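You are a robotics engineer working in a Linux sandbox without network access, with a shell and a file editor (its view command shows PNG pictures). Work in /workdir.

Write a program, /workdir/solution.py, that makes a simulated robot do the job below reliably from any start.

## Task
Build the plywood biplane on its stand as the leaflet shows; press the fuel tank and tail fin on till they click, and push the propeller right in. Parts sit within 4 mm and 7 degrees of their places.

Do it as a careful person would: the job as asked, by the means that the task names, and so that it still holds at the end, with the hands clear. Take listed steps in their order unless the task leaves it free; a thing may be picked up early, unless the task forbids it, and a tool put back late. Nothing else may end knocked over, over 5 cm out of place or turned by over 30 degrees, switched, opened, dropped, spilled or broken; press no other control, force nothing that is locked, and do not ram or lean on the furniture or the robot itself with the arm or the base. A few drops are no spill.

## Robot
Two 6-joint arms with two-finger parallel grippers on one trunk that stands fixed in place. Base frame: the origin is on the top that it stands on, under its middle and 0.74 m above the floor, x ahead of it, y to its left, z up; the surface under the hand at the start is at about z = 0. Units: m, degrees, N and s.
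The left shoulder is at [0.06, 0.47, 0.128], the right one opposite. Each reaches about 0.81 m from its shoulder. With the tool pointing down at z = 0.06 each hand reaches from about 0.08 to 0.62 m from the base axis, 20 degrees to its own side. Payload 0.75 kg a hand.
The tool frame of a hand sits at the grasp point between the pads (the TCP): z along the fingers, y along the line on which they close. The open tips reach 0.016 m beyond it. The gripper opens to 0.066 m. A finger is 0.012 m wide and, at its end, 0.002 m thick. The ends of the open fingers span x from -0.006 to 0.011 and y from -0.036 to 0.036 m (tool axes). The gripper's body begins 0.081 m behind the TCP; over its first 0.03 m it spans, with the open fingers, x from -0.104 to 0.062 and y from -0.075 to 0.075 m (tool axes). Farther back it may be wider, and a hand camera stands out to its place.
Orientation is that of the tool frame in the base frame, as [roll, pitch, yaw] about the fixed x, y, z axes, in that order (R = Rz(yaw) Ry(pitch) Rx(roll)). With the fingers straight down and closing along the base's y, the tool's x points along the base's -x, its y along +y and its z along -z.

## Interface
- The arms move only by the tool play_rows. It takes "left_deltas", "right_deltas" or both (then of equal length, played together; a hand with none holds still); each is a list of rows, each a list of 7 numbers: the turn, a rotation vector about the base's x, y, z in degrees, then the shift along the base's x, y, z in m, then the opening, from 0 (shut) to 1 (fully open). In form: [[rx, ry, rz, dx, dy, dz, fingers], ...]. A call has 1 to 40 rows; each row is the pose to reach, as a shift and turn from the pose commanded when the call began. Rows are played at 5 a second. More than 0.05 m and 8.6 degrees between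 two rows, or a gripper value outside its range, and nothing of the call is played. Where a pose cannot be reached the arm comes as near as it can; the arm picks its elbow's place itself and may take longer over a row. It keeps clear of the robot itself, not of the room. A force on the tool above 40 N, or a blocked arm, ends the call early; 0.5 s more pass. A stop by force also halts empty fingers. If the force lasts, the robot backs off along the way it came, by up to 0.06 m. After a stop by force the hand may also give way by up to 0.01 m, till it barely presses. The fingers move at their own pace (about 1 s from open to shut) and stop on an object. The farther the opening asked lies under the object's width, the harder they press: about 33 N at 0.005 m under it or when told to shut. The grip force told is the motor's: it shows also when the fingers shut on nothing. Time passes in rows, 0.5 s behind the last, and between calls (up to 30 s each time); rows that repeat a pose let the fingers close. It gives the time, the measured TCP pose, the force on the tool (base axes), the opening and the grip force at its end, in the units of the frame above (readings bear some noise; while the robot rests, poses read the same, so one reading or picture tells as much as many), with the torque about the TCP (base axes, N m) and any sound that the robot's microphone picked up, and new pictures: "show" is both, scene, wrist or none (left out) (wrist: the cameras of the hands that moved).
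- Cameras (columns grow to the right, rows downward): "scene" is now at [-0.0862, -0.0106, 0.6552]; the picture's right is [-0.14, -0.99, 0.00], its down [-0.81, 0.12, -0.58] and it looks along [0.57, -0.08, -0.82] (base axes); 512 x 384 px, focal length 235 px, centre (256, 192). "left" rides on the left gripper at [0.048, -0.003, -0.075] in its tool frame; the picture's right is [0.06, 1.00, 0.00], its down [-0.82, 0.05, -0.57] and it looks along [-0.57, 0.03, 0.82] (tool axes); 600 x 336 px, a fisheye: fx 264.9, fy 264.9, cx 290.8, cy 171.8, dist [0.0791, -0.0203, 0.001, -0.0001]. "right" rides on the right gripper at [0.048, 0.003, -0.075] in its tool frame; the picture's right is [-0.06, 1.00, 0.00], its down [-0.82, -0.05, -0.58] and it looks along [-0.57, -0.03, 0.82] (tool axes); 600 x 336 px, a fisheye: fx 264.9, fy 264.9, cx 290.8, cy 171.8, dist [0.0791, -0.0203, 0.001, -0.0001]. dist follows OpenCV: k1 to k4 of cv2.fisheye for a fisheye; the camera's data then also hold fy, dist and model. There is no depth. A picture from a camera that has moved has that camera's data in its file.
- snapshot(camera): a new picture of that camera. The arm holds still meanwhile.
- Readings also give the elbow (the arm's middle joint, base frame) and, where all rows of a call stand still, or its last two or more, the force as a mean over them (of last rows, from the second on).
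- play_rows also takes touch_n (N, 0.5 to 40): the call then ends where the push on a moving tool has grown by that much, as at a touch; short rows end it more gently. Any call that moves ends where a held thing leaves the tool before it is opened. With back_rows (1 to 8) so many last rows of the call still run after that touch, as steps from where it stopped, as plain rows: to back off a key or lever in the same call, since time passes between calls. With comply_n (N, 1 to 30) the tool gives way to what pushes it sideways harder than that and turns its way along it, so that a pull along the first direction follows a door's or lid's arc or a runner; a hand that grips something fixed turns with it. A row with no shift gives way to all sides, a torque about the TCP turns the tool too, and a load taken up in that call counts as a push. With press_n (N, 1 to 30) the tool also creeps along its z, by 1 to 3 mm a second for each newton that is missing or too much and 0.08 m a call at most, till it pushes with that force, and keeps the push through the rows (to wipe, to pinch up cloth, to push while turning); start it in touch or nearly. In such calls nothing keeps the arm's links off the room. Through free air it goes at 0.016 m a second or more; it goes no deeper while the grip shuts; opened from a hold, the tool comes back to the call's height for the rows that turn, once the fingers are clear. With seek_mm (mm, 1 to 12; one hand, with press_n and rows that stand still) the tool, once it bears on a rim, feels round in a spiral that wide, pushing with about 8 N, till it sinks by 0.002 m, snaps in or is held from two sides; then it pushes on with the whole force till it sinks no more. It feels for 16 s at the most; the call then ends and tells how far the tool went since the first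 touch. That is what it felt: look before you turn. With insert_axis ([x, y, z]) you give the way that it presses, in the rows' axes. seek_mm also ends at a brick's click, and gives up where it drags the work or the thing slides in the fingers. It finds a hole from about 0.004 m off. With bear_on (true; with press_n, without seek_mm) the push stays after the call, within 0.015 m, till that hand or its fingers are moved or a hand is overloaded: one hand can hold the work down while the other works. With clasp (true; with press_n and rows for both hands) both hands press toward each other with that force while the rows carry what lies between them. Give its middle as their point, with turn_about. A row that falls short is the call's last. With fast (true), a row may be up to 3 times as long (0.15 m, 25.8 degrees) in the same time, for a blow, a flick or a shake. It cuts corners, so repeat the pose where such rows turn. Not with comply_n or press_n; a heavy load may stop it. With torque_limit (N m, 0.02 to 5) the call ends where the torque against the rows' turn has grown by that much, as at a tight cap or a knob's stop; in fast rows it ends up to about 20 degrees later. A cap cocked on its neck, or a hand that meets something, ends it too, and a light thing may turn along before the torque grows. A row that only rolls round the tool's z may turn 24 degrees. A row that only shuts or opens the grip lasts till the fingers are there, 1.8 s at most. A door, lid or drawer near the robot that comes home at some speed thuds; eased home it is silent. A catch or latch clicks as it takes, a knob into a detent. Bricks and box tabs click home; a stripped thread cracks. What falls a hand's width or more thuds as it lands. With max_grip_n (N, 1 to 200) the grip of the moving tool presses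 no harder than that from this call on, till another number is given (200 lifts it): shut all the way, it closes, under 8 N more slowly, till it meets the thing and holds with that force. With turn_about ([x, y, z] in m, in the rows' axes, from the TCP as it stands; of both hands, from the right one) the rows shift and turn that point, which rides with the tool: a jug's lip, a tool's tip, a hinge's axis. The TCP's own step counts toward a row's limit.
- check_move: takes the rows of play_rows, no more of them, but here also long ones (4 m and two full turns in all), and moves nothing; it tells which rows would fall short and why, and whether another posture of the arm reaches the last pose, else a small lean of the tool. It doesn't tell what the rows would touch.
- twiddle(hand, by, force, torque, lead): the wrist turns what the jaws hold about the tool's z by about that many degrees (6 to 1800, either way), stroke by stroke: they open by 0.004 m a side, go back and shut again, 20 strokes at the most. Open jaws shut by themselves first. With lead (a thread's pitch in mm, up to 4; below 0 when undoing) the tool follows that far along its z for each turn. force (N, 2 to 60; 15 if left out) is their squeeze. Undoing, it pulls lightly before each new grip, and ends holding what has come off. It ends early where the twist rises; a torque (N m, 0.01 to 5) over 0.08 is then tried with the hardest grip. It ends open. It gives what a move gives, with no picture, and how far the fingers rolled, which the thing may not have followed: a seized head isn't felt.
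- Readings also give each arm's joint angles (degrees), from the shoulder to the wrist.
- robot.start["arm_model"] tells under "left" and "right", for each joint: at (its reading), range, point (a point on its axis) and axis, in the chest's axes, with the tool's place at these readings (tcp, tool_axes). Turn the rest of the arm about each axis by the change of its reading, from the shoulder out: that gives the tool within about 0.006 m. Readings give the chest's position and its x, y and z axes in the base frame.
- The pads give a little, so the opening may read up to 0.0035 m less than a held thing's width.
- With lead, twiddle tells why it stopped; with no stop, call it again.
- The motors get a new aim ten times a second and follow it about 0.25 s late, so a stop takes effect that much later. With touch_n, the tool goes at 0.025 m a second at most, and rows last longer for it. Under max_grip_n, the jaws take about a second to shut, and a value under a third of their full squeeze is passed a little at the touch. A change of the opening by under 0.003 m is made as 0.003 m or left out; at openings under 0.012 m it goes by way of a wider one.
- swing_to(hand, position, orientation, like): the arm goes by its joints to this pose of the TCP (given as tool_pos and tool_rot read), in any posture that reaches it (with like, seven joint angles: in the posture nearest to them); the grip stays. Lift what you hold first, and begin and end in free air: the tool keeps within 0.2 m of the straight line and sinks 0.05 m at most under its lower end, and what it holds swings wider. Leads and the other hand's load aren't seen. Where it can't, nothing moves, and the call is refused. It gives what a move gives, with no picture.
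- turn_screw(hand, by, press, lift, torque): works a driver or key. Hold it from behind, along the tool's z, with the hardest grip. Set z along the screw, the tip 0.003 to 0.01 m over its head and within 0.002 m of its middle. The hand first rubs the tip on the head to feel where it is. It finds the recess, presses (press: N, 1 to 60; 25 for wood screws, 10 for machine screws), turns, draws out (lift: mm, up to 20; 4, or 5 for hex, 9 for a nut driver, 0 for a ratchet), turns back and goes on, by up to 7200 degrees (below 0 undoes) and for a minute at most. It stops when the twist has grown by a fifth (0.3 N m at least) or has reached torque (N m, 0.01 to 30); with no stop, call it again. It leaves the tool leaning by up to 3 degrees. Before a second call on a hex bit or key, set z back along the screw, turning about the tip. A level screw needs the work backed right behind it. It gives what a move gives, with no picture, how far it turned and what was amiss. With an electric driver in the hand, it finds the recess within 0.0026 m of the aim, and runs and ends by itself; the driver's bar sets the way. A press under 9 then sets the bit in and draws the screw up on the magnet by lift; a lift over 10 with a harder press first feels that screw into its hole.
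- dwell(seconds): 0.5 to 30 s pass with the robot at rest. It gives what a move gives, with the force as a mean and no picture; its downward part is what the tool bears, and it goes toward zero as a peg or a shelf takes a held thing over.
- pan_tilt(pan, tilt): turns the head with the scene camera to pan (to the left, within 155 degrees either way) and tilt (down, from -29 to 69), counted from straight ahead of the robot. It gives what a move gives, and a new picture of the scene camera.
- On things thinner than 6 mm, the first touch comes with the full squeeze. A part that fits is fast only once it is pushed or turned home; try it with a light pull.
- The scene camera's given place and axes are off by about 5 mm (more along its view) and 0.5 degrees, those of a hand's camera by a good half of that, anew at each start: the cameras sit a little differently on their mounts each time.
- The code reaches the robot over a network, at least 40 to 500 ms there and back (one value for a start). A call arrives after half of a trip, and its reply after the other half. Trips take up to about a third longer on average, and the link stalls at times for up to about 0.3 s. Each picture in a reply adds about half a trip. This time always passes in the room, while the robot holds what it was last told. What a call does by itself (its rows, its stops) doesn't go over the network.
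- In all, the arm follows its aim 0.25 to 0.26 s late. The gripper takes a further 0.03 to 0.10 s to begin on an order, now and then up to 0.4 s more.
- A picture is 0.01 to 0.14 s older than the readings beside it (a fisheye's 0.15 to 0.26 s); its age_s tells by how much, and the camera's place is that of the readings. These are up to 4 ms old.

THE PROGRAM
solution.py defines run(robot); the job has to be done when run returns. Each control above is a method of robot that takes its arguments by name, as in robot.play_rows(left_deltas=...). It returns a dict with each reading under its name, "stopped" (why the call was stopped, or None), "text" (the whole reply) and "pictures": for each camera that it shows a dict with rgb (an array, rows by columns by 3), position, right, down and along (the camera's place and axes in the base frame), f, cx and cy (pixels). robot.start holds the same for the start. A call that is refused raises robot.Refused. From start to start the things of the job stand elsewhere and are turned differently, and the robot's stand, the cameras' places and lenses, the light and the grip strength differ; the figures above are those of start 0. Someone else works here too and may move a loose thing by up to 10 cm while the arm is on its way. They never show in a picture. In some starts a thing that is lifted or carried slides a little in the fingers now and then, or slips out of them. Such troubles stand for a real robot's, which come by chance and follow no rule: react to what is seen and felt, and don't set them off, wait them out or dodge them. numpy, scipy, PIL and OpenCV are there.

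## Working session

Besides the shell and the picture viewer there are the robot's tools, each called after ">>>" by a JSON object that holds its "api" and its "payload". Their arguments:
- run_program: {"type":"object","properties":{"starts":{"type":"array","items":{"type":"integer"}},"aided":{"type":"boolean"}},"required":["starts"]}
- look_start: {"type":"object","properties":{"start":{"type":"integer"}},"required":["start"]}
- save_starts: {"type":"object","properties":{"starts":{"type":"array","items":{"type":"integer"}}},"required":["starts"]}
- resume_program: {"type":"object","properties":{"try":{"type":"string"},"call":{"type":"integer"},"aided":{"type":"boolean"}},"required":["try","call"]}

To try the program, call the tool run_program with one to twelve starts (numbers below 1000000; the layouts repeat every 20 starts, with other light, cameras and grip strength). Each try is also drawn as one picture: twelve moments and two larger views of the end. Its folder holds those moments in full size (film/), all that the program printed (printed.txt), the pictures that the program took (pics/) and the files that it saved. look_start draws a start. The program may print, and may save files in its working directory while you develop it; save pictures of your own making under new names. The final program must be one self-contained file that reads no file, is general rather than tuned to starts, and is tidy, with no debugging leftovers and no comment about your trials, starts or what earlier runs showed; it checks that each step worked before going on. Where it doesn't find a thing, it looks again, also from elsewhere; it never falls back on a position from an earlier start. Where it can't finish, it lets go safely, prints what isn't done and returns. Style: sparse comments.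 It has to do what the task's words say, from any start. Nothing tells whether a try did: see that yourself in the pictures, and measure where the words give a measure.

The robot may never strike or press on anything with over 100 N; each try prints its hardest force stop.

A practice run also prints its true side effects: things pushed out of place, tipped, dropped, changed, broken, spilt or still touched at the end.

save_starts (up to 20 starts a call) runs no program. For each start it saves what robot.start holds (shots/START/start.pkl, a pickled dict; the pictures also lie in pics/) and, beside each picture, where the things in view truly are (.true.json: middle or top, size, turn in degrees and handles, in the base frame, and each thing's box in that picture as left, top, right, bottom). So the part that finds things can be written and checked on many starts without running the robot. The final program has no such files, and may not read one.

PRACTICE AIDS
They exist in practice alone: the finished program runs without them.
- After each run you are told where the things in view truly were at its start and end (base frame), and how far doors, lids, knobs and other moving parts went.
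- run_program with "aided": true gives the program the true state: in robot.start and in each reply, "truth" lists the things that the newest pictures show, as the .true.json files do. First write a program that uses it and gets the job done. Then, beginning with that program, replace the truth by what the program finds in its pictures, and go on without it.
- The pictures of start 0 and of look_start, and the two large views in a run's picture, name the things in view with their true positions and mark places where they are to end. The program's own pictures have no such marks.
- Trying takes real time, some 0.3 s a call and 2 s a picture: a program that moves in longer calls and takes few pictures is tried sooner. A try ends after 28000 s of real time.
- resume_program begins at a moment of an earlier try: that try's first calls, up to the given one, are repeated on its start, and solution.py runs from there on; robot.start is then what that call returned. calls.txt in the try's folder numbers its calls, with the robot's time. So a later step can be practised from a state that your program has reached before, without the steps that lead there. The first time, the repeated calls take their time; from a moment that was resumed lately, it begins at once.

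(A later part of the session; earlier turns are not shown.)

```bash
cd /workdir; ls; wc -l src/*.py; cat src/i_job.py
```

```text
lib
pics
runs
shots
solution.py
src
src_023
src_026
src_033
src_035
start0
tmp
   136 src/a_kin.py
   161 src/b_geo.py
    78 src/c_parts.py
   353 src/d_world.py
    52 src/e_arm.py
   253 src/f_rig.py
   261 src/g_plan.py
   358 src/h_find.py
   617 src/i_job.py
  2269 total
from h_find import *
# ---------------------------------------------------------------- the job

LOOSENESS = spread(np.array([.2, .2, .3]), np.array([.5, 1.1, .6]))


class Fitting:
    """Joins a held part to its bearer: one corner of the joint goes in first and feels for the walls.

    A stage is the corner's place (x, y and height in mm from the joint's entry), the tilt and the push (N).
    """

    def __init__(self, job, arm, thing, corner):
        self.job, self.rig, self.arm, self.thing, self.part, self.corner = job, job.rig, arm, thing, PARTS[thing.name], corner
        self.axes, self.tip = self.part.mouth[:3, :3], apply(self.part.mouth, np.r_[corner * self.part.size / 2, 0])
        self.inward, self.depth = corner * (1 if self.part.male else -1), self.part.depth / MM
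        self.stage, self.entered, self.fixed, self.grasp = np.r_[self.place(), 0, 0, 0, 0], False, None, thing.T
        # The stand slides under a firm push from the front, and the lower wing dips under a strut.
        self.firmness, self.give = (.35, 20 * DEG) if thing is job.propeller else (1, 10 * DEG)
        self.lean, self.dip = (1.25 if corner[0] * thing.place[0, 3] > 0 else .8, 1.5) if thing in job.struts else (1, 0)

    def tool(self, stage):
        goal = self.job.goal(self.thing, self.entered) if self.fixed is None else self.fixed
        shift = self.axes @ (stage[:3] * MM + self.part.depth * Z)
        return goal @ pose(p=shift) @ tilted(self.part, self.corner, stage[3] * self.lean) @ inv(self.thing.T)

    def place(self):
        return ((apply(inv(self.job.goal(self.thing)) @ self.thing.pose(), self.tip) - self.tip) @ self.axes - self.part.depth * Z) / MM

    def go(self, place, tilt, push=(0, 0, 0), rows=8, tail=4):
        stage = np.r_[place, tilt, push]
        stages = np.linspace(self.stage, stage, rows + 1)[1:]
        pushes = self.firmness * stages[:, 4:] @ (self.job.goal(self.thing)[:3, :3] @ self.axes).T
        self.rig.follow(self.arm, [self.tool(s) for s in stages], apply(self.thing.T, self.tip), pushes, tail)
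        self.stage = stage

    def push(self, force, rows=8, tail=4):
        self.go([0, 0, -self.depth], 0, -force * Z, rows, tail)

    def look(self, touched=True):
        bearer = self.job.bearer(self.thing)
        self.job.watch(self.arm, self.thing, touched, bearer)
        fits = [t.fit for t in [self.job.stand] + self.job.done if t.fit]
        if not bearer.seen and sum((fit.support - .5) * fit.count for fit in fits) <= 0:
            raise Trouble('the %s is not where it should be' % bearer.name)
        if norm(between(self.grasp, self.thing.T)[3:]) > self.give:
            raise Trouble('the %s has turned in the fingers' % self.thing.name)
        return self.place()

    def astray(self):
        """Whether the propeller's shaft is beside the hole, where it would prise the nose up."""
        return self.thing is self.job.propeller and abs(self.place()[:2]).max() > 3.5

    def hover(self):
        rig, arm, aside = self.rig, self.arm, -2.6 * self.inward
        self.stage = np.r_[aside, 14, 1, 0, 0, 0]
        if norm(self.place()) > 40:
            rig.travel(arm, self.tool(self.stage + [0, 0, 20, 0, 0, 0, 0]))
            self.look(False)
        rig.glide(arm, self.tool(self.stage), tail=4)
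        self.look(False)
        self.stage[2] = 4
        for _ in range(3):
            rig.settle(arm, self.tool(self.stage), MM, apply(self.thing.T, self.tip), 1)
            if abs(self.look(False)[:2] - aside).max() < 1.3:
                break

    def enter(self):
        self.hover()
        if self.dip:
            self.fixed = self.job.goal(self.thing)
        self.go(np.r_[self.stage[:2], -.5 - self.dip], 1, -2 * Z)
        beyond, (likely, sure) = np.full(2, .6), (2, 2) if self.thing is self.job.propeller else (2.3, 3.4)
        for rows in (12, 6, 6, 6):
            self.go(np.r_[beyond * self.inward, -1 - self.dip], 1, np.r_[.2 * self.inward, -2], rows)
            place = self.look()
            short = -place[:2] * self.inward
            if -place[2] > (likely if short.max() < .7 else sure) or short.min() < -2:
                break
            beyond += np.clip(short + .8, 0, 2)
        self.stage[:3], self.fixed = place, None
        return -place[2] > likely - .1 and not self.astray()

    def slide(self):
        x, y, z = self.stage[:3]
        self.go([x / 2, y / 2, z - .5], 0, np.r_[.1 * self.inward, -2], rows=10)
        height = self.look()[2] + self.depth
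        self.entered = True
        if self.thing is self.job.upper_wing and height < self.depth - 1:
            # Lifted clear, the struts stand upright again.
            self.go([0, 0, 10 - self.depth], 0, rows=5, tail=8)
            self.look()
            self.go([0, 0, 5 - self.depth], 0, -Z, rows=6, tail=6)
            return self.look()[2] + self.depth < 9
        for force in (2.5,) if self.dip else (2.5, 4, 6):
            if height < (3.3 if self.thing.name in SNAPPING else 1) or height > self.depth - 1 or self.astray():
                break
            self.stage[2] = height - self.depth
            self.push(force, 6 + int(height), 6)
            height = self.look()[2] + self.depth
        return height < min(4, self.depth / 2)

    def withdraw(self):
        """Draws the part out; if its bearer comes along, puts both back."""
        self.go([0, 0, 10], 0, rows=10 - int(self.place()[2]) // 2)
        if self.look()[2] > 0:
            return True
        self.entered = True
        self.push(2.5, 20, 6)
        return False

    def finish(self):
        job, thing = self.job, self.thing
        if thing.name in SNAPPING and self.place()[2] + self.depth < 5:
            for force in (11, 17):
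                if not job.clicked(thing):
                    self.push(force)
            self.push(1)
        if thing is job.propeller:
            self.push(2.5)
        else:
            self.rig.glide(self.arm, self.arm.pose(), tail=6)
        job.leave(thing)
        job.release(self.arm)
        job.watch(self.arm, thing, True, job.bearer(thing))


class Job(Finder):
    def __init__(self, robot):
        super().__init__(Rig(robot))
        self.stand, self.done, self.tried, self.attempt = self.furniture['stand'], [], [], 0
        _, self.lower_wing, self.fuselage, *self.struts, self.upper_wing, self.tank, _, self.fin, self.propeller = self.parts
        self.stand.place = pose()
        for thing in self.parts:
            thing.place, thing.clicks, thing.stuck = PARTS[thing.name].place.copy(), np.inf, False
        self.struts[1].place[0, 3] *= -1

    def bearer(self, thing):
        return next(t for t in [self.stand] + self.parts if t.name == PARTS[thing.name].on)

    def goal(self, thing, upright=False):
        """Where a part belongs: on its bearer as that stands, or as it would stand if nothing tilted it."""
        bearer = self.lower_wing if upright and thing is self.upper_wing else self.bearer(thing)
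        T = bearer.pose()
        if upright and bearer is not self.stand:
            mouth = PARTS[bearer.name].mouth
            G = self.goal(bearer, True) @ mouth
            T = G @ pose(rz(rotvec((inv(G) @ T @ mouth)[:3, :3])[2])) @ inv(mouth)
        return T @ inv(bearer.place) @ thing.place

    def planner(self, thing):
        return Planner(self.rig, thing, self.goal(thing))

    def foresee(self, thing, shift=0 * Z):
        """A planner for the time when the parts before this one are in their places."""
        k, S = self.parts.index(thing), shifted(self.stand.pose(), shift)
        obstacles = self.world.bodies(*self.parts[:k + 1], *self.rig.arms) + [(p.shape, S @ p.place) for p in self.parts[:k]]
        return Planner(self.rig, thing, S @ thing.place, obstacles)

    def misfit(self, thing):
        """How far a part's joint is aside, short of home and turned; the propeller's spin is told apart."""
        mouth = PARTS[thing.name].mouth
        d = between(pose(), inv(self.goal(thing) @ mouth) @ thing.pose() @ mouth)
        return norm(d[:2]), d[2], norm(d[3:5] if thing is self.propeller else d[3:]), abs(d[5])

    def joined(self, thing):
        aside, short, turned, _ = self.misfit(thing)
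        return aside < 4 * MM and -4 * MM < short < PARTS[thing.name].depth - MM and turned < 12 * DEG

    def home(self, thing, tolerance, angle=5 * DEG):
        return thing.seen and self.joined(thing) and self.misfit(thing)[1] < tolerance and self.misfit(thing)[2] < angle

    def clicked(self, thing):
        return thing.name in SNAPPING and self.rig.clicks > thing.clicks

    def shaken(self):
        self.stand.loosen(spread(np.array([1, 1, .01]), np.array([.02, .02, .5])))
        for thing in self.done:
            thing.relax(inv(thing.parent.place) @ thing.place, LOOSENESS, .7)

    def watch(self, arm, thing, touched=False, *others):
        """Looks at a part in the hand, or about to be, and at the model."""
        if touched:
            self.shaken()
        if thing is arm.held:
            if arm.empty():
                raise Trouble('the %s has slipped out' % thing.name)
            thing.loosen(spread(.3, .6) if touched else spread(.1, .2), arm.pose() @ pose(p=PAD))
        self.rig.look(arm, thing, self.stand, *others)
        if not thing.seen:
            raise Trouble('the %s is not where it should be' % thing.name)

    # ------------------------------------------------------------ handling

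    @staticmethod
    def hold(arm):
        """The grip that a hand truly has."""
        return Grip(inv(arm.held.T), arm.grip.width, arm.grip.cost)

    def reach(self, arm, thing, grip, where):
        """Puts the open fingers round a part; where() gives its pose as each look corrects it."""
        rig = self.rig
        self.tried.append((arm, grip))
        if thing.parent not in rig.arms:
            rig.park(rig.other(arm))
        rig.fingers(arm, grip.opening)
        rig.travel(arm, backed(where() @ grip.T, .05))
        self.watch(arm, thing)
        rig.glide(arm, backed(where() @ grip.T, .024), tail=4)
        self.watch(arm, thing)
        rig.settle(arm, where() @ grip.T if thing.parent else grounded(thing.name, where(), grip, 0), 1.2 * MM, tries=2)

    def take(self, arm, thing, grip):
        self.reach(arm, thing, grip, thing.pose)
        self.rig.fingers(arm, 0)
        if abs(arm.width + 1.5 * MM - grip.width) > (3.5 + grip.askew / 4) * MM:
            thing.found = thing.parent is not None or self.attempt % 2 == 0
            raise Trouble('the fingers did not close on the %s' % thing.name)
        thing.attach(arm)
        thing.loosen(*thing.doubt())
        thing.loosen(spread(1.5, 2 + X * grip.askew * .6), arm.pose() @ pose(p=PAD))
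        arm.held, arm.grip, thing.stuck = thing, grip, False
        self.world.constrain(about(-apply(thing.pose() @ grip.T, PAD))[:3].T.dot(arm.pose()[:3, 1])[None] @ (thing.jacobian() - arm.jacobian()),
                             -apply(thing.T @ grip.T, PAD)[1:2], np.eye(1) * (.4 * MM) ** 2)

    def choose(self, thing, to_fit=True):
        """The arm and grip to pick a part up with. One that lies in a corner is dragged out first."""
        for tight in (False, False, True):
            planner = self.planner(thing)
            picks = planner.picks(tight, self.tried)
            if picks:
                plan = to_fit and planner.plan(picks)[1]
                return plan[0][:2] if plan else picks[0][1:]
            if not tight and thing.parent is None:
                self.drag(thing)
        raise Trouble('no way to pick the %s up' % thing.name)

    def drag(self, thing):
        """Pinches a loose part anyhow and slides it to where there is more room round it, if there is such a place."""
        rig, T, centre, planner = self.rig, thing.pose(), thing.centre(), self.planner(thing)
        others = planner.obstacles + FIXTURES

        def room(way, limit, bodies=others + GUARDS):
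            return gap([(thing.shape, shifted(T, way))], bodies, limit)

        def cramp(way):
            return .15 * norm(way) - min(3 * room(way, .04), room(way + .06 * Z, .1), room(way + .12 * Z, .1))

        ways = [0 * Z] + [rz(angle * DEG) @ X * length for angle in range(0, 360, 20) for length in (.02, .05, .08)]
        pinches = planner.pinches()
        for way in itertools.takewhile(np.any, sorted(ways, key=cramp)):
            if min(room(w, .004, others) for w in np.linspace(0, way, 10)) < room(0 * Z, .004, others) - .5 * MM:
                continue
            for arm, grip in pinches:
                path = [shifted(T @ grip.T, w + 2 * MM * Z) for w in np.linspace(0, way, 6)]
                if strain(arm, path) < np.inf and planner.cramp(arm, path, grip.opening, MM) < np.inf:
                    self.reach(arm, thing, grip, thing.pose)
                    rig.fingers(arm, 0)
                    thing.found = False
                    rig.glide(arm, shifted(arm.pose(), way + 2 * MM * Z))
                    self.release(arm)
                    return self.search_at(thing, centre + way, []) or self.search(thing)

    def pick(self, thing, to_fit=True):
        arm, grip = self.choose(thing, to_fit)
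        self.take(arm, thing, grip)
        self.retreat(arm)
        self.watch(arm, thing)

    def release(self, arm):
        arm.held = None
        self.rig.fingers(arm, arm.width + 13 * MM)
        self.rig.glide(arm, backed(arm.pose(), .04))

    def retreat(self, arm):
        """Draws a hand, with what it holds, back from what is near."""
        rig, thing = self.rig, arm.held
        if thing:
            aside, short, *_ = self.misfit(thing)
            way = self.goal(thing)[:3, :3] @ PARTS[thing.name].out if aside < .015 and abs(short) < .03 else Z
            return rig.glide(arm, shifted(arm.pose(), .04 * way))
        if arm.opening == 0 and arm.width > 2 * MM:
            rig.fingers(arm, arm.width + 13 * MM)
        if rig.room(arm, arm.q + arm.bias, self.world.bodies(arm), .02) < .015:
            rig.glide(arm, backed(arm.pose(), .04))

    def leave(self, thing):
        """Notes that a part is left on its joint, down which it may slide."""
        short, part = self.misfit(thing)[1], PARTS[thing.name]
        thing.attach(self.bearer(thing))
        thing.T = shifted(thing.T, -max(short, 0) / 2 * part.out * part.out[2] - min(short, 0) * part.out)
        thing.loosen(spread(.4 + Z * (1 + abs(short) / MM / 2), 1.5 + Z * 5 * (thing is self.propeller)), thing.pose() @ part.mouth)

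    def put_down(self, arm):
        """Lays a held part on a free spot of the table, turned so that it can be fitted from there."""
        rig, thing, options = self.rig, arm.held, []
        others, R, planner = self.world.bodies(arm, thing), thing.pose()[:3, :3], self.foresee(thing)
< truncated lines 322-326 >
...(thing.T)]) + 2 * (T @ inv(thing.T))[2, 2] + crowding + 2 * norm(between(thing.pose(), T)[:3])

        def free(T, margin):
            return (effort(T) < np.inf and gap([(thing.shape, T)], others + FIXTURES, margin) >= margin
                    and rig.room(arm, ik(arm.side, T @ inv(thing.T)), others, .002, arm.width + .013) > 0)

        def prospect(T):
            planner.start = T
            return min(planner.plan(planner.picks(False))[0], 20)

        for margin in (.04, .015):
            for up, yaw in itertools.product([*rests(thing.name), R[2]], range(0, 360, 30)) if not options else ():
                level = rz(yaw * DEG) @ upright(R @ up) @ R
                heights = thing.shape.corners @ level[2]
                risk = 100 * np.ptp(heights) + 20 * (np.ptp(heights) > .04 or all(up @ rest < .99 for rest in rests(thing.name)))
                spots = [pose(level, (x, y, 2 * MM - heights.min())) for x in np.arange(.12, .46, .055) for y in np.arange(-.33, .34, .055)]
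                options += [(effort(T) + risk, T) for T in itertools.islice((T for T in sorted(spots, key=effort) if free(T, margin)), 1)]
        if not options:
            raise Trouble('no place to lay the %s down' % thing.name)
        T = min(sorted(options, key=lambda o: o[0])[:10], key=lambda o: o[0] + prospect(o[1]))[1] @ inv(thing.T)
        rig.travel(arm, shifted(T, .03 * Z))
        rig.glide(arm, T, tail=6)
        thing.attach(None)
        thing.loosen(spread(3, 5))
        self.release(arm)

    def move_aside(self, thing):
        if thing.parent not in self.rig.arms:
            self.locate(thing)
            self.pick(thing, False)
        self.put_down(thing.parent)
        self.locate(thing)

    def make_room(self, margin):
        """Moves loose parts aside that the growing model would put out of reach if it came nearer by the margin."""
        for thing in self.parts[len(self.done) + 1:]:
            way = (thing.centre() - self.stand.centre()) * [1, 1, 0]
            if thing.found and thing.parent is None and norm(way) < .25 and not self.foresee(thing, margin * unit(way)).picks(False):
                self.venture(self.move_aside, thing)

    def fetch(self, thing):
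        """Gets a part into the hand that can fit it."""
        rig = self.rig
        for _ in range(5):
            if thing.parent not in rig.arms:
                self.pick(thing)
            giver = thing.parent
            plan = self.planner(thing).plan([(0, giver, self.hold(giver))])[1]
            if not plan:
                self.move_aside(thing)
            elif len(plan) == 1:
                return giver
            else:
                arm, grip, meeting = plan[1]
                rig.travel(giver, meeting @ inv(thing.T))
                self.watch(giver, thing)
                self.take(arm, thing, grip)
                rig.glide(giver, giver.pose(), tail=6)
                self.release(giver)
                rig.park(giver)
                self.watch(arm, thing)
        raise Trouble('no grip to fit the %s with' % thing.name)

    # ------------------------------------------------------------ building

    def seat(self, arm, thing):
        thing.attach(arm, inv(self.planner(thing).best_seating(arm, self.hold(arm))[1]))
        for k in range(5):
            corners = self.planner(thing).corners(arm, self.hold(arm), self.goal(thing))
            if not corners:
                break
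            fitting = Fitting(self, arm, thing, corners[k % len(corners)][1])
            if fitting.enter() and fitting.slide() or not fitting.withdraw():
                return fitting.finish()
        raise Trouble('the %s does not go on' % thing.name)

    def poking(self, point, axes, width):
        """An arm, and a pose in which its fingertips, open along one of the axes, can press down on a point."""
        options, obstacles = [], self.world.bodies(*self.rig.arms)
        for arm, axis, sign, lean in itertools.product(self.rig.arms, axes, (1, -1), range(-45, 46, 15)):
            approach = turn(axis * lean * DEG) @ -Z
            R = np.c_[np.cross(axis * sign, approach), axis * sign, approach]
            tip = np.array([4 - 4.9 * np.sign(round(R[2, 0], 2)), 0, 16]) * MM
            T = pose(R, point - R @ tip)
            options.append((strain(arm, [T, shifted(T, .03 * Z)]) + abs(lean) / 15, arm, T, tip))
        for cost, arm, T, tip in sorted(options, key=lambda o: o[0]):
            if cost < np.inf and all(self.rig.room(arm, ik(arm.side, shifted(T, up * Z)), obstacles, .004, width) > .002 for up in (.004, .03)):
                return arm, T, tip
        return None, None, None

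    def approach(self, arm, thing, target, tip, width):
        """Brings the fingertips to rest just above their target on a part."""
        rig = self.rig
        rig.park(rig.other(arm))
        rig.travel(arm, target(.03))
        self.watch(arm, thing, True)
        rig.fingers(arm, width)
        rig.glide(arm, target(.008), tail=4)
        rig.look(arm, thing)
        rig.settle(arm, target(.003), MM, tip, 2)

    def press(self, thing, forces):
        """Presses a part down with the fingertips, harder each time, till it clicks."""
        rig, (point, axes, width) = self.rig, PARTS[thing.name].spot
        point, width = np.array(point) * MM, width * MM
        arm, T, tip = self.poking(apply(thing.pose(), point), [self.stand.pose()[:3, :3] @ axis for axis in axes], width)

        def target(height=0.):
            return shifted(T, apply(thing.pose(), point) - apply(T, tip) + height * Z)

        if not arm:
            raise Trouble('no way to press on the %s' % thing.name)
        self.approach(arm, thing, target, tip, width)
        for before, force in zip([0, *forces], forces):
            rig.follow(arm, [target()] * 8, tip, np.outer(np.linspace(before, force, 8), -Z), 4)
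            if self.clicked(thing):
                break
        rig.follow(arm, [target()] * 8, tip, np.outer(np.linspace(force, 0, 8), -Z), 0)
        rig.glide(arm, target(.03))
        self.shaken()
        self.leave(thing)
        self.inspect(thing, self.bearer(thing))

    def bed_down(self, thing):
        if not self.home(thing, 1.5 * MM):
            self.inspect(thing, self.bearer(thing))
        if thing.seen and self.joined(thing) and not self.home(thing, 1.5 * MM):
            self.press(thing, (6,))
        return self.home(thing, 2.3 * MM)

    def snap_on(self, thing):
        for forces in ((12, 19, 26), (22, 27)):
            if not self.clicked(thing) and thing.seen and self.joined(thing):
                self.press(thing, forces)
        return self.clicked(thing) or self.home(thing, MM)

    def push_in(self, thing):
        """Grips the propeller again where it sits till it is level and right in."""
        for tries_left in (2, 1, 0):
            self.inspect(thing, self.fuselage, side=-self.stand.pose()[:3, 1])
            if not (tries_left and thing.seen and self.joined(thing)) or self.home(thing, 1.2 * MM) and self.misfit(thing)[3] < 5 * DEG:
                return self.home(thing, 2.3 * MM, 7 * DEG)
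            arm, grip = self.choose(thing)
            self.take(arm, thing, grip)
            self.watch(arm, thing, True, self.fuselage)
            fitting = Fitting(self, arm, thing, CORNERS[0])
            self.rig.glide(arm, fitting.tool(fitting.stage), speed=.008)
            fitting.push(2.5)
            fitting.look()
            fitting.finish()

    def fit(self, thing):
        if thing.parent in self.rig.arms:
            self.regain(thing)
        if not self.clicked(thing):
            if thing.parent not in self.rig.arms:
                self.locate(thing)
            if thing.parent is not self.bearer(thing) or thing.stuck or not self.joined(thing):
                self.seat(self.fetch(thing), thing)
        if not (self.snap_on if thing.name in SNAPPING else self.push_in if thing is self.propeller else self.bed_down)(thing):
            thing.stuck = True
            raise Trouble('the %s is not home' % thing.name)
        thing.relax(inv(thing.parent.place) @ thing.place, LOOSENESS, .5)
        self.done.append(thing)

    def level(self, fuselage):
        """Presses the fuselage down if a strut has tipped the wing under it."""
        if abs((inv(self.stand.pose()) @ self.lower_wing.pose())[2, 0]) > np.sin(2.5 * DEG):
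            self.press(fuselage, (6,))

    def offset(self, thing):
        """How far the middle of a part is from its place, in the stand's axes."""
        return apply(inv(self.stand.pose()) @ thing.pose(), thing.shape.mid) - apply(thing.place, thing.shape.mid)

    def centre_tail(self):
        """Nearly shuts the fingers round the fin's place."""
        picks = [p for p in self.planner(self.fin).picks(False, self.tried) if p[2].width < 7 * MM]
        for _, arm, grip in picks[:1]:
            self.reach(arm, self.fin, grip, lambda: self.stand.pose() @ self.fin.place)
            self.rig.fingers(arm, grip.width + 1.2 * MM)
            self.release(arm)

    def reseat(self):
        """Lifts the model by its tank till the struts stand free, and lowers it squarely."""
        rig, tank = self.rig, self.tank
        arm, grip = self.choose(tank, False)
        self.reach(arm, tank, grip, tank.pose)
        rig.fingers(arm, 0)
        T = self.stand.pose() @ tank.place @ inv(tank.pose()) @ arm.pose()
        rig.glide(arm, shifted(T, 8.5 * MM * Z), speed=.005, tail=10)
        rig.follow(arm, [shifted(T, h * MM * Z) for h in np.linspace(8, 0, 20)], pushes=np.outer(np.geomspace(.3, 3, 20), -Z))
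        rig.glide(arm, arm.pose(), tail=6)
        self.release(arm)
        for thing in self.done:
            thing.relax(inv(thing.parent.place) @ thing.place, 2 * LOOSENESS, .3)

    def true_up(self, fuselage):
        """Sets the model square on its stand where the play of the joints has added up."""
        for tries_left in (5, 4, 3, 2, 1, 0):
            self.shaken()
            fuselage.loosen(spread(.5, 1))
            visited = []
            for _ in range(2):
                self.inspect(self.stand, fuselage, self.upper_wing, distance=.26, visited=visited)
            if tries_left and max(norm(self.offset(self.tank)), *(abs(self.offset(t)[2]) for t in self.done)) > 2 * MM:
                self.reseat()
            elif tries_left and abs(self.offset(self.fin)[0]) > 2.2 * MM:
                self.centre_tail()
            else:
                break

    def audit(self, thing):
        """Strikes a fitted part off the list if no look finds it in its place."""
        visited = []
        while not (self.home(thing, 3 * MM, 7 * DEG) and thing.fit.support > .6):
            if len(visited) == 3:
                return self.done.remove(thing)
            self.inspect(thing, self.bearer(thing), visited=visited)

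    def build(self):
        for _ in range(2 * len(self.parts)):
            thing = next((t for t in self.parts if t not in self.done), None)
            if thing is None:
                break
            if thing in self.struts and self.upper_wing in self.done:
                self.done.remove(self.upper_wing)
                self.persist(self.move_aside, self.upper_wing)
            if thing in (self.lower_wing, self.upper_wing):
                self.make_room(.015 * (thing is self.lower_wing))
            thing.clicks = self.rig.clicks
            self.persist(self.fit, thing)
            if thing in self.struts:
                self.venture(self.level, self.fuselage)
            if thing in (*self.struts, self.upper_wing):
                for strut in [t for t in self.struts if t in self.done]:
                    self.persist(self.audit, strut)
        if len(self.done) == len(self.parts):
            self.venture(self.true_up, self.fuselage)
        for thing in self.done[::-1]:
            self.persist(self.audit, thing)

    # ------------------------------------------------------------ mishaps

    def persist(self, action, thing, attempts=10):
        self.tried = []
        for self.attempt in range(attempts):
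            try:
                if self.attempt:
                    self.recover(thing)
                return action(thing)
            except (Trouble, self.rig.robot.Refused, np.linalg.LinAlgError) as trouble:
                print(trouble)
        raise Trouble('giving up on the %s' % thing.name)

    def venture(self, action, thing):
        """Tries a step that the job may do without."""
        try:
            self.persist(action, thing, 4)
        except Trouble:
            self.persist(self.let_go, thing)

    def recover(self, thing):
        """Finds out what the hands still hold, and gets them clear."""
        rig = self.rig
        rig.call('dwell', seconds=1)
        holders = [arm for arm in rig.arms if arm.held and not arm.empty() and not self.clicked(thing)]
        for arm in rig.arms:
            arm.held = thing if arm in holders and (arm is thing.parent or thing.parent not in holders) else None
            if arm.held and arm is not thing.parent:
                thing.attach(arm)
        if thing.parent in rig.arms and not holders:
            if self.joined(thing) or self.clicked(thing):
                self.leave(thing)
            else:
                thing.attach(None)
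                thing.found = False
        for arm in sorted(rig.arms, key=lambda arm: arm.held is not None):
            if arm.held is None or rig.room(arm, arm.q + arm.bias, self.world.bodies(arm, thing), .03, load=(thing.shape, thing.T)) < .03:
                self.retreat(arm)
        if holders:
            self.look_over()

    def regain(self, thing):
        """Sees how a part lies in the hand; if that fails, or after several mishaps, lays it down."""
        arm = thing.parent
        thing.loosen(*thing.doubt())
        self.rig.look(arm, thing)
        if self.attempt % 3 == 0 or not thing.seen:
            self.put_down(arm)

    def let_go(self, thing):
        if not self.attempt:
            self.recover(thing)
        if thing.parent in self.rig.arms:
            self.put_down(thing.parent)

    def wind_up(self):
        """Lays down what is still held and takes the hands away."""
        for thing in self.parts:
            if thing.parent in self.rig.arms:
                with contextlib.suppress(Trouble):
                    self.persist(self.let_go, thing, 3)
        with contextlib.suppress(Trouble):
            self.persist(lambda _: self.clear_view(), self.propeller, 3)


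def run(robot):
    job = Job(robot)
    try:
        job.persist(lambda _: job.survey(), job.parts[0], 3)
        job.build()
    except Trouble as trouble:
        print(trouble)
    job.wind_up()
    missing = [thing.name for thing in job.parts if thing not in job.done or norm(job.offset(thing)) > 4 * MM]
    print('Not done: ' + ', '.join(missing) if missing else 'The biplane is built.')
```

```bash
cd /workdir; cat src/f_rig.py; cat src/e_arm.py
```

```text
from e_arm import *
# ---------------------------------------------------------------- moving

WIDEST, FRONT = .066, .65
SAG = np.array([0, -.1, -.15, -.5, -.39, 0]) * DEG
STOPS = np.array([[-174, -103, 3, -174, -125, -174], [174, 69.5, 177, 174, 125.5, 174]]) * DEG
FRICTION = np.array([.3, .6, .5, .25, .25, .35]) * DEG
STIFFNESS = np.array([43, 170, 170, 40, 30, 11])
SIGNS = np.array(np.meshgrid(1, *[[1, -1]] * 5)).reshape(6, -1).T
PARKED = {side: np.array([yaw, -8, 97, 0, 91, yaw]) * DEG for side, yaw in (('left', -28), ('right', 28))}
POLE = Shape(Hull([(x - .4 * z * .3, y, z) for x, y in disc(52, 8, 0) for z in (0, 600)], 'grey'), step=30 * MM)
FOOT = Shape(Prism('z', 0, 22, [disc(108, 8, 0)], 'dark', 'dark', True), Prism('z', 0, 190, [disc(72, 8, 0)], 'dark', 'dark', True), step=30 * MM)
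FEET = [(FOOT, pose(p=s * [1, 1, 0])) for s in SHOULDER.values()]
# The robot refuses to take a hand into this zone round either foot.
GUARD = Shape(Prism('z', 0, 108, [disc(116, 16, 0)], 'dark', 'dark', True), step=30 * MM)
FIXTURES, GUARDS = FEET + [(POLE, pose())], [(GUARD, T) for _, T in FEET]


def limbs(side, q):
    """Centres of balls, 45 mm in radius, along the arm."""
    T, points, _ = chain(side, q)
    u, upper = np.linspace(0, 1, 7)[:, None], rz(q[0]) @ ry(q[1]) @ (UPPER_ARM * Z)
    return np.vstack([points[1] + upper * u[3:], points[2] + (points[3] - points[2]) * u, points[3] + T[:3, 2] * .05])


def reachable(q, slack=0.):
    return bool((q > LOWEST - slack).all() and (q < HIGHEST + slack).all())


class Route:
    """Finds joint angles from where an arm is to a goal that keep clear of everything."""

    OFF = [(0, 0), (.03, 0), (0, .04), (.07, 0), (.04, .06), (.12, 0), (.08, .1), (.19, 0)]

    def __init__(self, rig, arm, goal):
        self.rig, self.arm, self.start, self.goal = rig, arm, arm.q + arm.bias, goal
        self.obstacles, self.load = rig.world.bodies(arm, arm.held), arm.held and (arm.held.shape, arm.held.T)
        self.ends = [(fk(arm.side, q), self.room(q, .02)) for q in (self.start, goal)]
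        self.trees = [[self.start]], [[goal]]

    def room(self, q, limit):
        return self.rig.room(self.arm, q, self.obstacles, limit, load=self.load, partner=self.rig.other(self.arm).q)

    def steps(self, nodes, fineness=1):
        path = []
        for a, b in zip(nodes, nodes[1:]):
            d = between(fk(self.arm.side, a), fk(self.arm.side, b))
            n = int(fineness * max(norm(d[:3]) / .02, abs(b - a).max() / (4 * DEG))) + 1
            path += [a + (b - a) * (k + 1) / n for k in range(n)]
        return path

    def free(self, nodes, margin):
        """Whether a way keeps the margin, or near its ends about as much room as there is there."""
        for fineness in (1, 3):
            for q in np.random.default_rng(0).permutation(self.steps(nodes, fineness)):
                T = fk(self.arm.side, q)
                need = min(margin, *(g - 2 * MM + 6 * margin * max(norm(between(E, T) * [1, 1, 1, .1, .1, .1]) - .025, 0) for E, g in self.ends))
                if self.room(q, need + MM) < need:
                    return False
        return True

    def away(self, q, up, back):
        moved = ik(self.arm.side, shifted(fk(self.arm.side, q) @ pose(p=-back * Z), up * Z))
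        return moved if reachable(moved) and abs(moved - q).max() < 50 * DEG else q - np.array([0, 2.2, -.7, 0, 0, 0]) * (up + back)

    def plain(self):
        """Ways that step up or back at both ends; where there is little room, those that don't come last."""
        def cost(pair):
            return np.sum(pair) + sum(g < .01 and not any(step) for step, (_, g) in zip(pair, self.ends))

        vias = [(cost(pair), pair, []) for pair in itertools.product(self.OFF, self.OFF)]
        vias += [(cost((step, step)) + .5, (step, step), [PARKED[self.arm.side]]) for step in self.OFF]
        for _, (first, last), middle in sorted(vias, key=lambda via: via[0]):
            nodes = [self.away(self.start, *first), *middle, self.away(self.goal, *last)]
            if all(reachable(q, 8 * DEG) for q in nodes):
                yield [self.start, *nodes, self.goal]

    def explored(self, margin, rounds):
        """Grows a tree of free moves from each end till their nearest branches can be linked."""
        rng = self.rig.rng
        for k in range(rounds):
            tree = self.trees[k % 2]
            base = self.away(tree[rng.integers(len(tree))][-1], *rng.uniform(0, .06, 2) * rng.integers(2))
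            q = np.clip(base + rng.normal(size=6) * [.3, .3, .4, .4, .4, .7] * rng.uniform(.1, 1), LOWEST, HIGHEST)
            branch = min(tree, key=lambda b: norm(b[-1] - q))
            if self.free([branch[-1], q], margin):
                tree.append(branch + [q])
                out, back = (min(t, key=lambda b: norm(b[-1] - q)) for t in self.trees)
                if self.free([out[-1], back[-1]], margin):
                    nodes = out + back[::-1]
                    for i in range(len(nodes) - 3, 1, -1):
                        if self.free([nodes[i - 1], nodes[i + 1]], margin):
                            del nodes[i]
                    return nodes

    def path(self):
        """The way in steps: long ones where there is room to spare, else short ones with a halt at each corner."""
        for margin, rounds in ((.025, 100), (.012, 300), (.004, 1500)):
            nodes = next((way for way in self.plain() if self.free(way, margin)), None) or self.explored(margin, rounds)
            if nodes:
                path = self.steps(nodes if margin > .02 else np.repeat(nodes, 2, axis=0))
                return path[:3] + path[3:-4:1 + (margin > .02)] + path[3:][-4:] + path[-1:] * 2
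        raise Trouble('no free way for the %s arm' % self.arm.side)


class Rig:
    def __init__(self, robot):
        self.robot, self.world, self.wall, self.clicks, self.boldness = robot, World(), .565, 0, 0
        self.rng = np.random.default_rng(0)
        self.arms = [Arm(self.world, side, robot.start) for side in ('left', 'right')]
        self.stated = Camera.stated(robot.start['pictures']['scene'])
        self.head = Camera(self.world, 'head', self.stated, spread(5, .5))
        for arm in self.arms:
            arm.command, arm.adrift, arm.opening, arm.trim = arm.tool, True, WIDEST, np.array([0, -.24, -.06, 0, 0, 0]) * DEG

    def other(self, arm):
        return self.arms[arm is self.arms[0]]

    def call(self, control, **arguments):
        reply = getattr(self.robot, control)(**arguments)
        for arm in self.arms:
            if arm.side + '_tool_pos' in reply:
                arm.read(reply)
        self.clicks += any(sound in reply['text'].partition('heard')[2] for sound in ('snap', 'click'))
        return reply

    def snapshot(self, arm):
        return Picture(self.call('snapshot', camera=arm.side)['pictures'][arm.side], arm.camera)

    def look(self, arm, *focus):
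        picture = self.snapshot(arm)
        self.world.observe(picture, focus)
        arm.looks += arm.seen
        return picture

    def calibrate(self, arm):
        """Finds how a camera sits on its hand: what changes in the picture as the fingers shut gives their outline."""
        self.anchor(arm)
        before = self.snapshot(arm).image
        self.fingers(arm, .02)
        picture, centre = self.snapshot(arm), apply(arm.pose(), PAD)
        change = np.log((picture.image + 10) / (before + 10))
        moved = np.clip(norm(change - np.median(change, (0, 1)), axis=2) / .12 - .5, 0, 1)
        moved = cv2.erode(cv2.medianBlur(moved, 5), np.ones((3, 3)))[..., None]
        picture.image = np.float32(moved * COLOURS['dark'][0] + (1 - moved) * arm.camera.mat)
        G = self.world.relation(arm, arm.camera, centre)
        fit = Fit(picture, arm.bodies()[:2], [], centre, G @ self.world.cov @ G.T + spread(.03, .02))
        if fit.support > .55:
            self.world.constrain(G, fit.motion, np.linalg.inv(fit.information / 15 + np.linalg.inv(spread(30, 10))))
        self.fingers(arm, WIDEST)
        self.look(arm)

    def look_round(self, pan, tilt):
        data = self.call('pan_tilt', pan=pan, tilt=tilt)['pictures']['scene']
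        self.head.T, self.stated = Camera.stated(data) @ inv(self.stated) @ self.head.T, Camera.stated(data)
        self.head.loosen(spread(1.5, .2))
        picture = Picture(data, self.head)
        self.world.observe(picture)
        return picture

    def aim(self, arm, q, lead=0):
        """The pose to command so that the arm truly comes to rest at the joint angles q."""
        load = gravity_torques(arm.side, q)
        return fk(arm.side, np.clip(q - arm.error[:6] - arm.error[6:12] * load - arm.error[12:] + SAG * load + arm.trim + lead, *STOPS))

    def anchor(self, arm):
        """The arm's command; if that isn't known exactly, it gets one where it stands."""
        if arm.adrift:
            T = self.aim(arm, arm.q + arm.bias)
            with contextlib.suppress(self.robot.Refused):
                reply = self.call('swing_to', hand=arm.side, position=T[:3, 3].tolist(), like=arm.joints,
                                  orientation=Rotation.from_matrix(T[:3, :3]).as_euler('xyz', degrees=True).tolist())
                arm.command, arm.adrift = arm.tool if reply['stopped'] else T, bool(reply['stopped'])
        return arm.command

    def play(self, arm, poses):
        rows = []
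        for A, B in zip([self.anchor(arm), *poses], poses):
            d = between(A, B)
            n = int(max(norm(d[:3]) / .048, norm(d[3:]) / (8.3 * DEG))) + 1
            rows += [nudged(A, d * (k + 1) / n) for k in range(n)]
        for k in range(0, len(rows), 40):
            steps = np.array([between(arm.command, T) for T in rows[k:k + 40]])
            deltas = np.c_[steps[:, 3:] / DEG, steps[:, :3], [arm.opening / WIDEST] * len(steps)].tolist()
            reply = self.call('play_rows', **{arm.side + '_deltas': deltas}, show='none')
            arm.command = rows[k + len(steps) - 1]
            if reply['stopped'] or any('out of reach' in key for key in reply):
                arm.command, arm.adrift = arm.tool, True
                raise Trouble('a move ended early: %s' % (reply['stopped'] or 'out of reach'))

    def fingers(self, arm, opening):
        arm.opening = min(opening, WIDEST)
        for _ in range(3 * (abs(arm.width - arm.opening) > 1.5 * MM)):
            width = arm.width
            self.play(arm, [self.anchor(arm)] * 3)
            if abs(arm.width - arm.opening) < 1.5 * MM or abs(arm.width - width) < .3 * MM:
                break

    def follow(self, arm, poses, point=PAD, pushes=None, tail=6):
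        """Leads the tool through true poses, with a point of it pushing with the given forces.

        Moving joints are led by their friction, and the others are shaken by as much so that they don't stick.
        """
        last, rows, n = arm.q + arm.bias, [], len(poses) + tail
        for k in range(n):
            i = min(k, len(poses) - 1)
            q = ik(arm.side, poses[i])
            T, points, axes = chain(arm.side, q)
            J = np.cross(axes, apply(T, point) - points)
            if k == 0:
                signs = SIGNS[norm((SIGNS * FRICTION) @ J, axis=1).argmin()]
            moving, last = np.clip((q - last) / (.5 * FRICTION), -1, 1), q
            shake = 1.2 * signs * (-1) ** (k // 2) * min(1, (n - 1 - k) / max(tail / 2, 1))
            strain = 0 if pushes is None else J @ pushes[i] / STIFFNESS
            rows.append(self.aim(arm, q, strain + FRICTION * (.7 * moving + (1 - abs(moving)) * shake)))
        self.play(arm, rows)

    def glide(self, arm, T, speed=.025, tail=2):
        start, d = arm.pose(), between(arm.pose(), T)
        n = int(max(norm(d[:3]), norm(d[3:]) * .1) / speed * 5) + 1
        self.follow(arm, [nudged(start, d * (k + 1) / n) for k in range(n)], tail=tail)

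    def settle(self, arm, T, tolerance, point=PAD, tries=3):
        """Comes to rest with a point of the tool within the tolerance, if it can."""
        for _ in range(tries):
            self.glide(arm, T, tail=10)
            arm.trim = np.clip(arm.trim + .2 * (ik(arm.side, T) - arm.q - arm.bias), -.6 * DEG, .6 * DEG)
            if norm(apply(arm.pose(), point) - apply(T, point)) < tolerance:
                break

    def room(self, arm, q, obstacles, limit, width=None, load=None, partner=None):
        """The least gap, up to the limit, between an arm with its load and all else."""
        T, balls, width = fk(arm.side, q), limbs(arm.side, q), arm.width if width is None else width
        own = hand(T, width) + ([(load[0], T @ load[1])] if load else [])
        corners = np.vstack([apply(B, s.corners) for s, B in own])
        far = np.maximum(corners.max(0), balls.max(0) + .045)
        limit = min(limit, corners[:, 2].min(), balls[:, 2].min() - .045, 4 * (self.wall - far[1]), FRONT - far[0])
        if partner is not None:
            its = limbs(self.other(arm).side, partner)
            limit = min(limit, norm(balls[:, None] - its, axis=2).min() - .09, norm(corners[:, None] - its, axis=2).min() - .045)
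        for shape, B in obstacles:
            if shape.hi[2] > .1 or shape is PALM:
                limit = min(limit, shape.nearest(apply(inv(B), balls), limit + .045) - .045)
        if min(norm(corners - B[:3, 3] - .05 * Z, axis=1).min() for _, B in GUARDS) < .2:
            limit = gap(hand(self.aim(arm, q), width), GUARDS, limit - self.boldness) + self.boldness
        return gap(own, obstacles + FIXTURES, limit)

    def travel(self, arm, T):
        self.play(arm, [self.aim(arm, q) for q in Route(self, arm, ik(arm.side, T)).path()])

    def park(self, arm):
        if abs(arm.q + arm.bias - PARKED[arm.side]).max() > 6 * DEG:
            self.travel(arm, fk(arm.side, PARKED[arm.side]))
from d_world import *
# ---------------------------------------------------------------- arms

OFFSET = np.array([.8, .5, .5, 1.2, 1., 4.]) * DEG
YIELD = np.array([.001, .06, .08, .4, .4, .001]) * DEG
PLAY = np.array([.08, .07, .1, .2, .2, .3]) * DEG


class Arm(Thing):
    """An arm, with what its joints are off by: always, under their load, and just now."""

    def __init__(self, world, side, reply):
        self.side, self.error, self.q, self.held, self.grip, self.looks = side, np.zeros(18), None, None, None, 0
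        super().__init__(world, side, None, np.diag(np.r_[OFFSET, YIELD, PLAY] ** 2))
        self.read(reply)
        self.camera = Camera(world, 'camera', inv(self.tool) @ Camera.stated(reply['pictures'][side]), spread(3.2, .35), self)

    def read(self, reply):
        self.tool = pose(Rotation.from_euler('xyz', reply[self.side + '_tool_rot'], degrees=True).as_matrix(), reply[self.side + '_tool_pos'])
        self.width, self.joints = reply[self.side + '_width'], list(reply[self.side + '_joint angles'])
        q, P = ik(self.side, self.tool), self.world.cov
        if self.q is not None:
            keep, k = np.exp(-abs(q - self.q) / (4 * DEG) - norm(q - self.q) / (30 * DEG)), np.arange(12, 18) + self.at.start
            self.error[12:] *= keep
            P[k] *= keep[:, None]
            P[:, k] *= keep
            P[k, k] += (1 - keep ** 2) * PLAY ** 2
        self.q, self.load = q, gravity_torques(self.side, q)
        self.correct(0)

    def correct(self, x):
        self.error += x
        self.bias = self.error[:6] + self.error[6:12] * self.load + self.error[12:]
        self.T, self.points, self.axes = chain(self.side, self.q + self.bias)

    def jacobian(self):
        J, joints = np.zeros((6, len(self.world.cov))), np.c_[np.cross(self.points, self.axes), self.axes].T
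        J[:, self.at] = np.c_[joints, joints * self.load, joints]
        return J

    def bodies(self):
        return hand(self.T, self.width)

    def empty(self):
        return self.held is None or self.width < self.grip.width - 4.5 * MM

    def marks(self, camera):
        return self.bodies()[:2] if camera is self.camera and self.looks < 3 and self.width > .06 else []


def hand(T, width):
    return [(FINGERS[0], shifted(T, T[:3, 1] * width / 2)), (FINGERS[1], shifted(T, -T[:3, 1] * width / 2)), (PALM, T)]
```

```bash
cd /workdir; ls runs | tail -30; cat tmp/t43.py | head -60; cat tmp/t47.py | head -40
```

```text
034_start80
034_start81
034_start83
034_start86
034_start94
034_start99
035_start120
035_start121
035_start122
035_start123
035_start125
035_start126
035_start127
035_start128
035_start130
035_start134
035_start135
035_start139
036_start120
036_start134
036_start141
036_start143
036_start149
036_start151
036_start153
036_start155
036_start156
036_start157
036_start158
036_start159
import glob,re,sys,collections,numpy as np
lat=collections.defaultdict(list); snap=collections.defaultdict(list)
num=lambda s:[float(x) for x in s.split()]
for r in sorted(glob.glob('/workdir/runs/0[23][0-9]_*/log.txt')):
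    if r.split('/')[3]<'026': continue
    L=open(r).read().split('\n'); plan=None; prev=None; pressed=False
    for l in L:
        m=re.match(r'\d+ \d+  plan (\D+) [\d.inf]+ ',l)
        if m: plan=m.group(1); pressed=False; g=l[m.end():]
        m=re.match(r'(\d+) \d+ +stage \[(.*?)\] read .* seen \[(.*?)\]',l)
        if m:
            st,seen=num(m.group(2)),num(m.group(3))
            if prev and prev[1][3]==1 and st[3]==0 and st[2]<0: lat[plan].append((max(map(abs,prev[2][:2])),r.split('/')[3],prev[0]))
            prev=(int(m.group(1)),st,seen)
        if '> press' in l: pressed=True
        if re.search('heard.*(snap|click)',l) and plan in('tank','fin'): snap[plan].append('P' if pressed else int(l.split()[0])-prev[0])
        if 'passed its limit' in l: print(r.split('/')[3],l.split()[0],plan,int(l.split()[0])-prev[0],g[-45:])
for k,v in lat.items(): print(k,len(v),np.percentile([x[0] for x in v],[50,90]).round(1),sorted(v)[-4:])
for k,v in snap.items(): print(k,collections.Counter(v))
import glob,re,sys,collections,numpy as np
num=lambda s:[float(x) for x in s.split()]
for r in sorted(glob.glob('/workdir/runs/0[23][0-9]_*/log.txt')):
    if r.split('/')[3]<'026': continue
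    L=open(r).read().split('\n'); H=[]
    for l in L:
        m=re.match(r'(\d+) \d+ +stage \[(.*?)\] read .* seen \[(.*?)\] rot \[(.*?)\]',l)
        if m: H.append((int(m.group(1)),num(m.group(2)),num(m.group(3)),num(m.group(4))))
        if '> withdraw' in l and '031_start43' not in r:
            a,b=H[-2],H[-1]
            print(r.split('/')[3].replace('start',''),b[0],l.split('withdraw ')[1].ljust(12),'before tilt',a[1][3],'cmd',a[1][:2],a[2],'after z',b[2][2],'roty',b[3][1])
```

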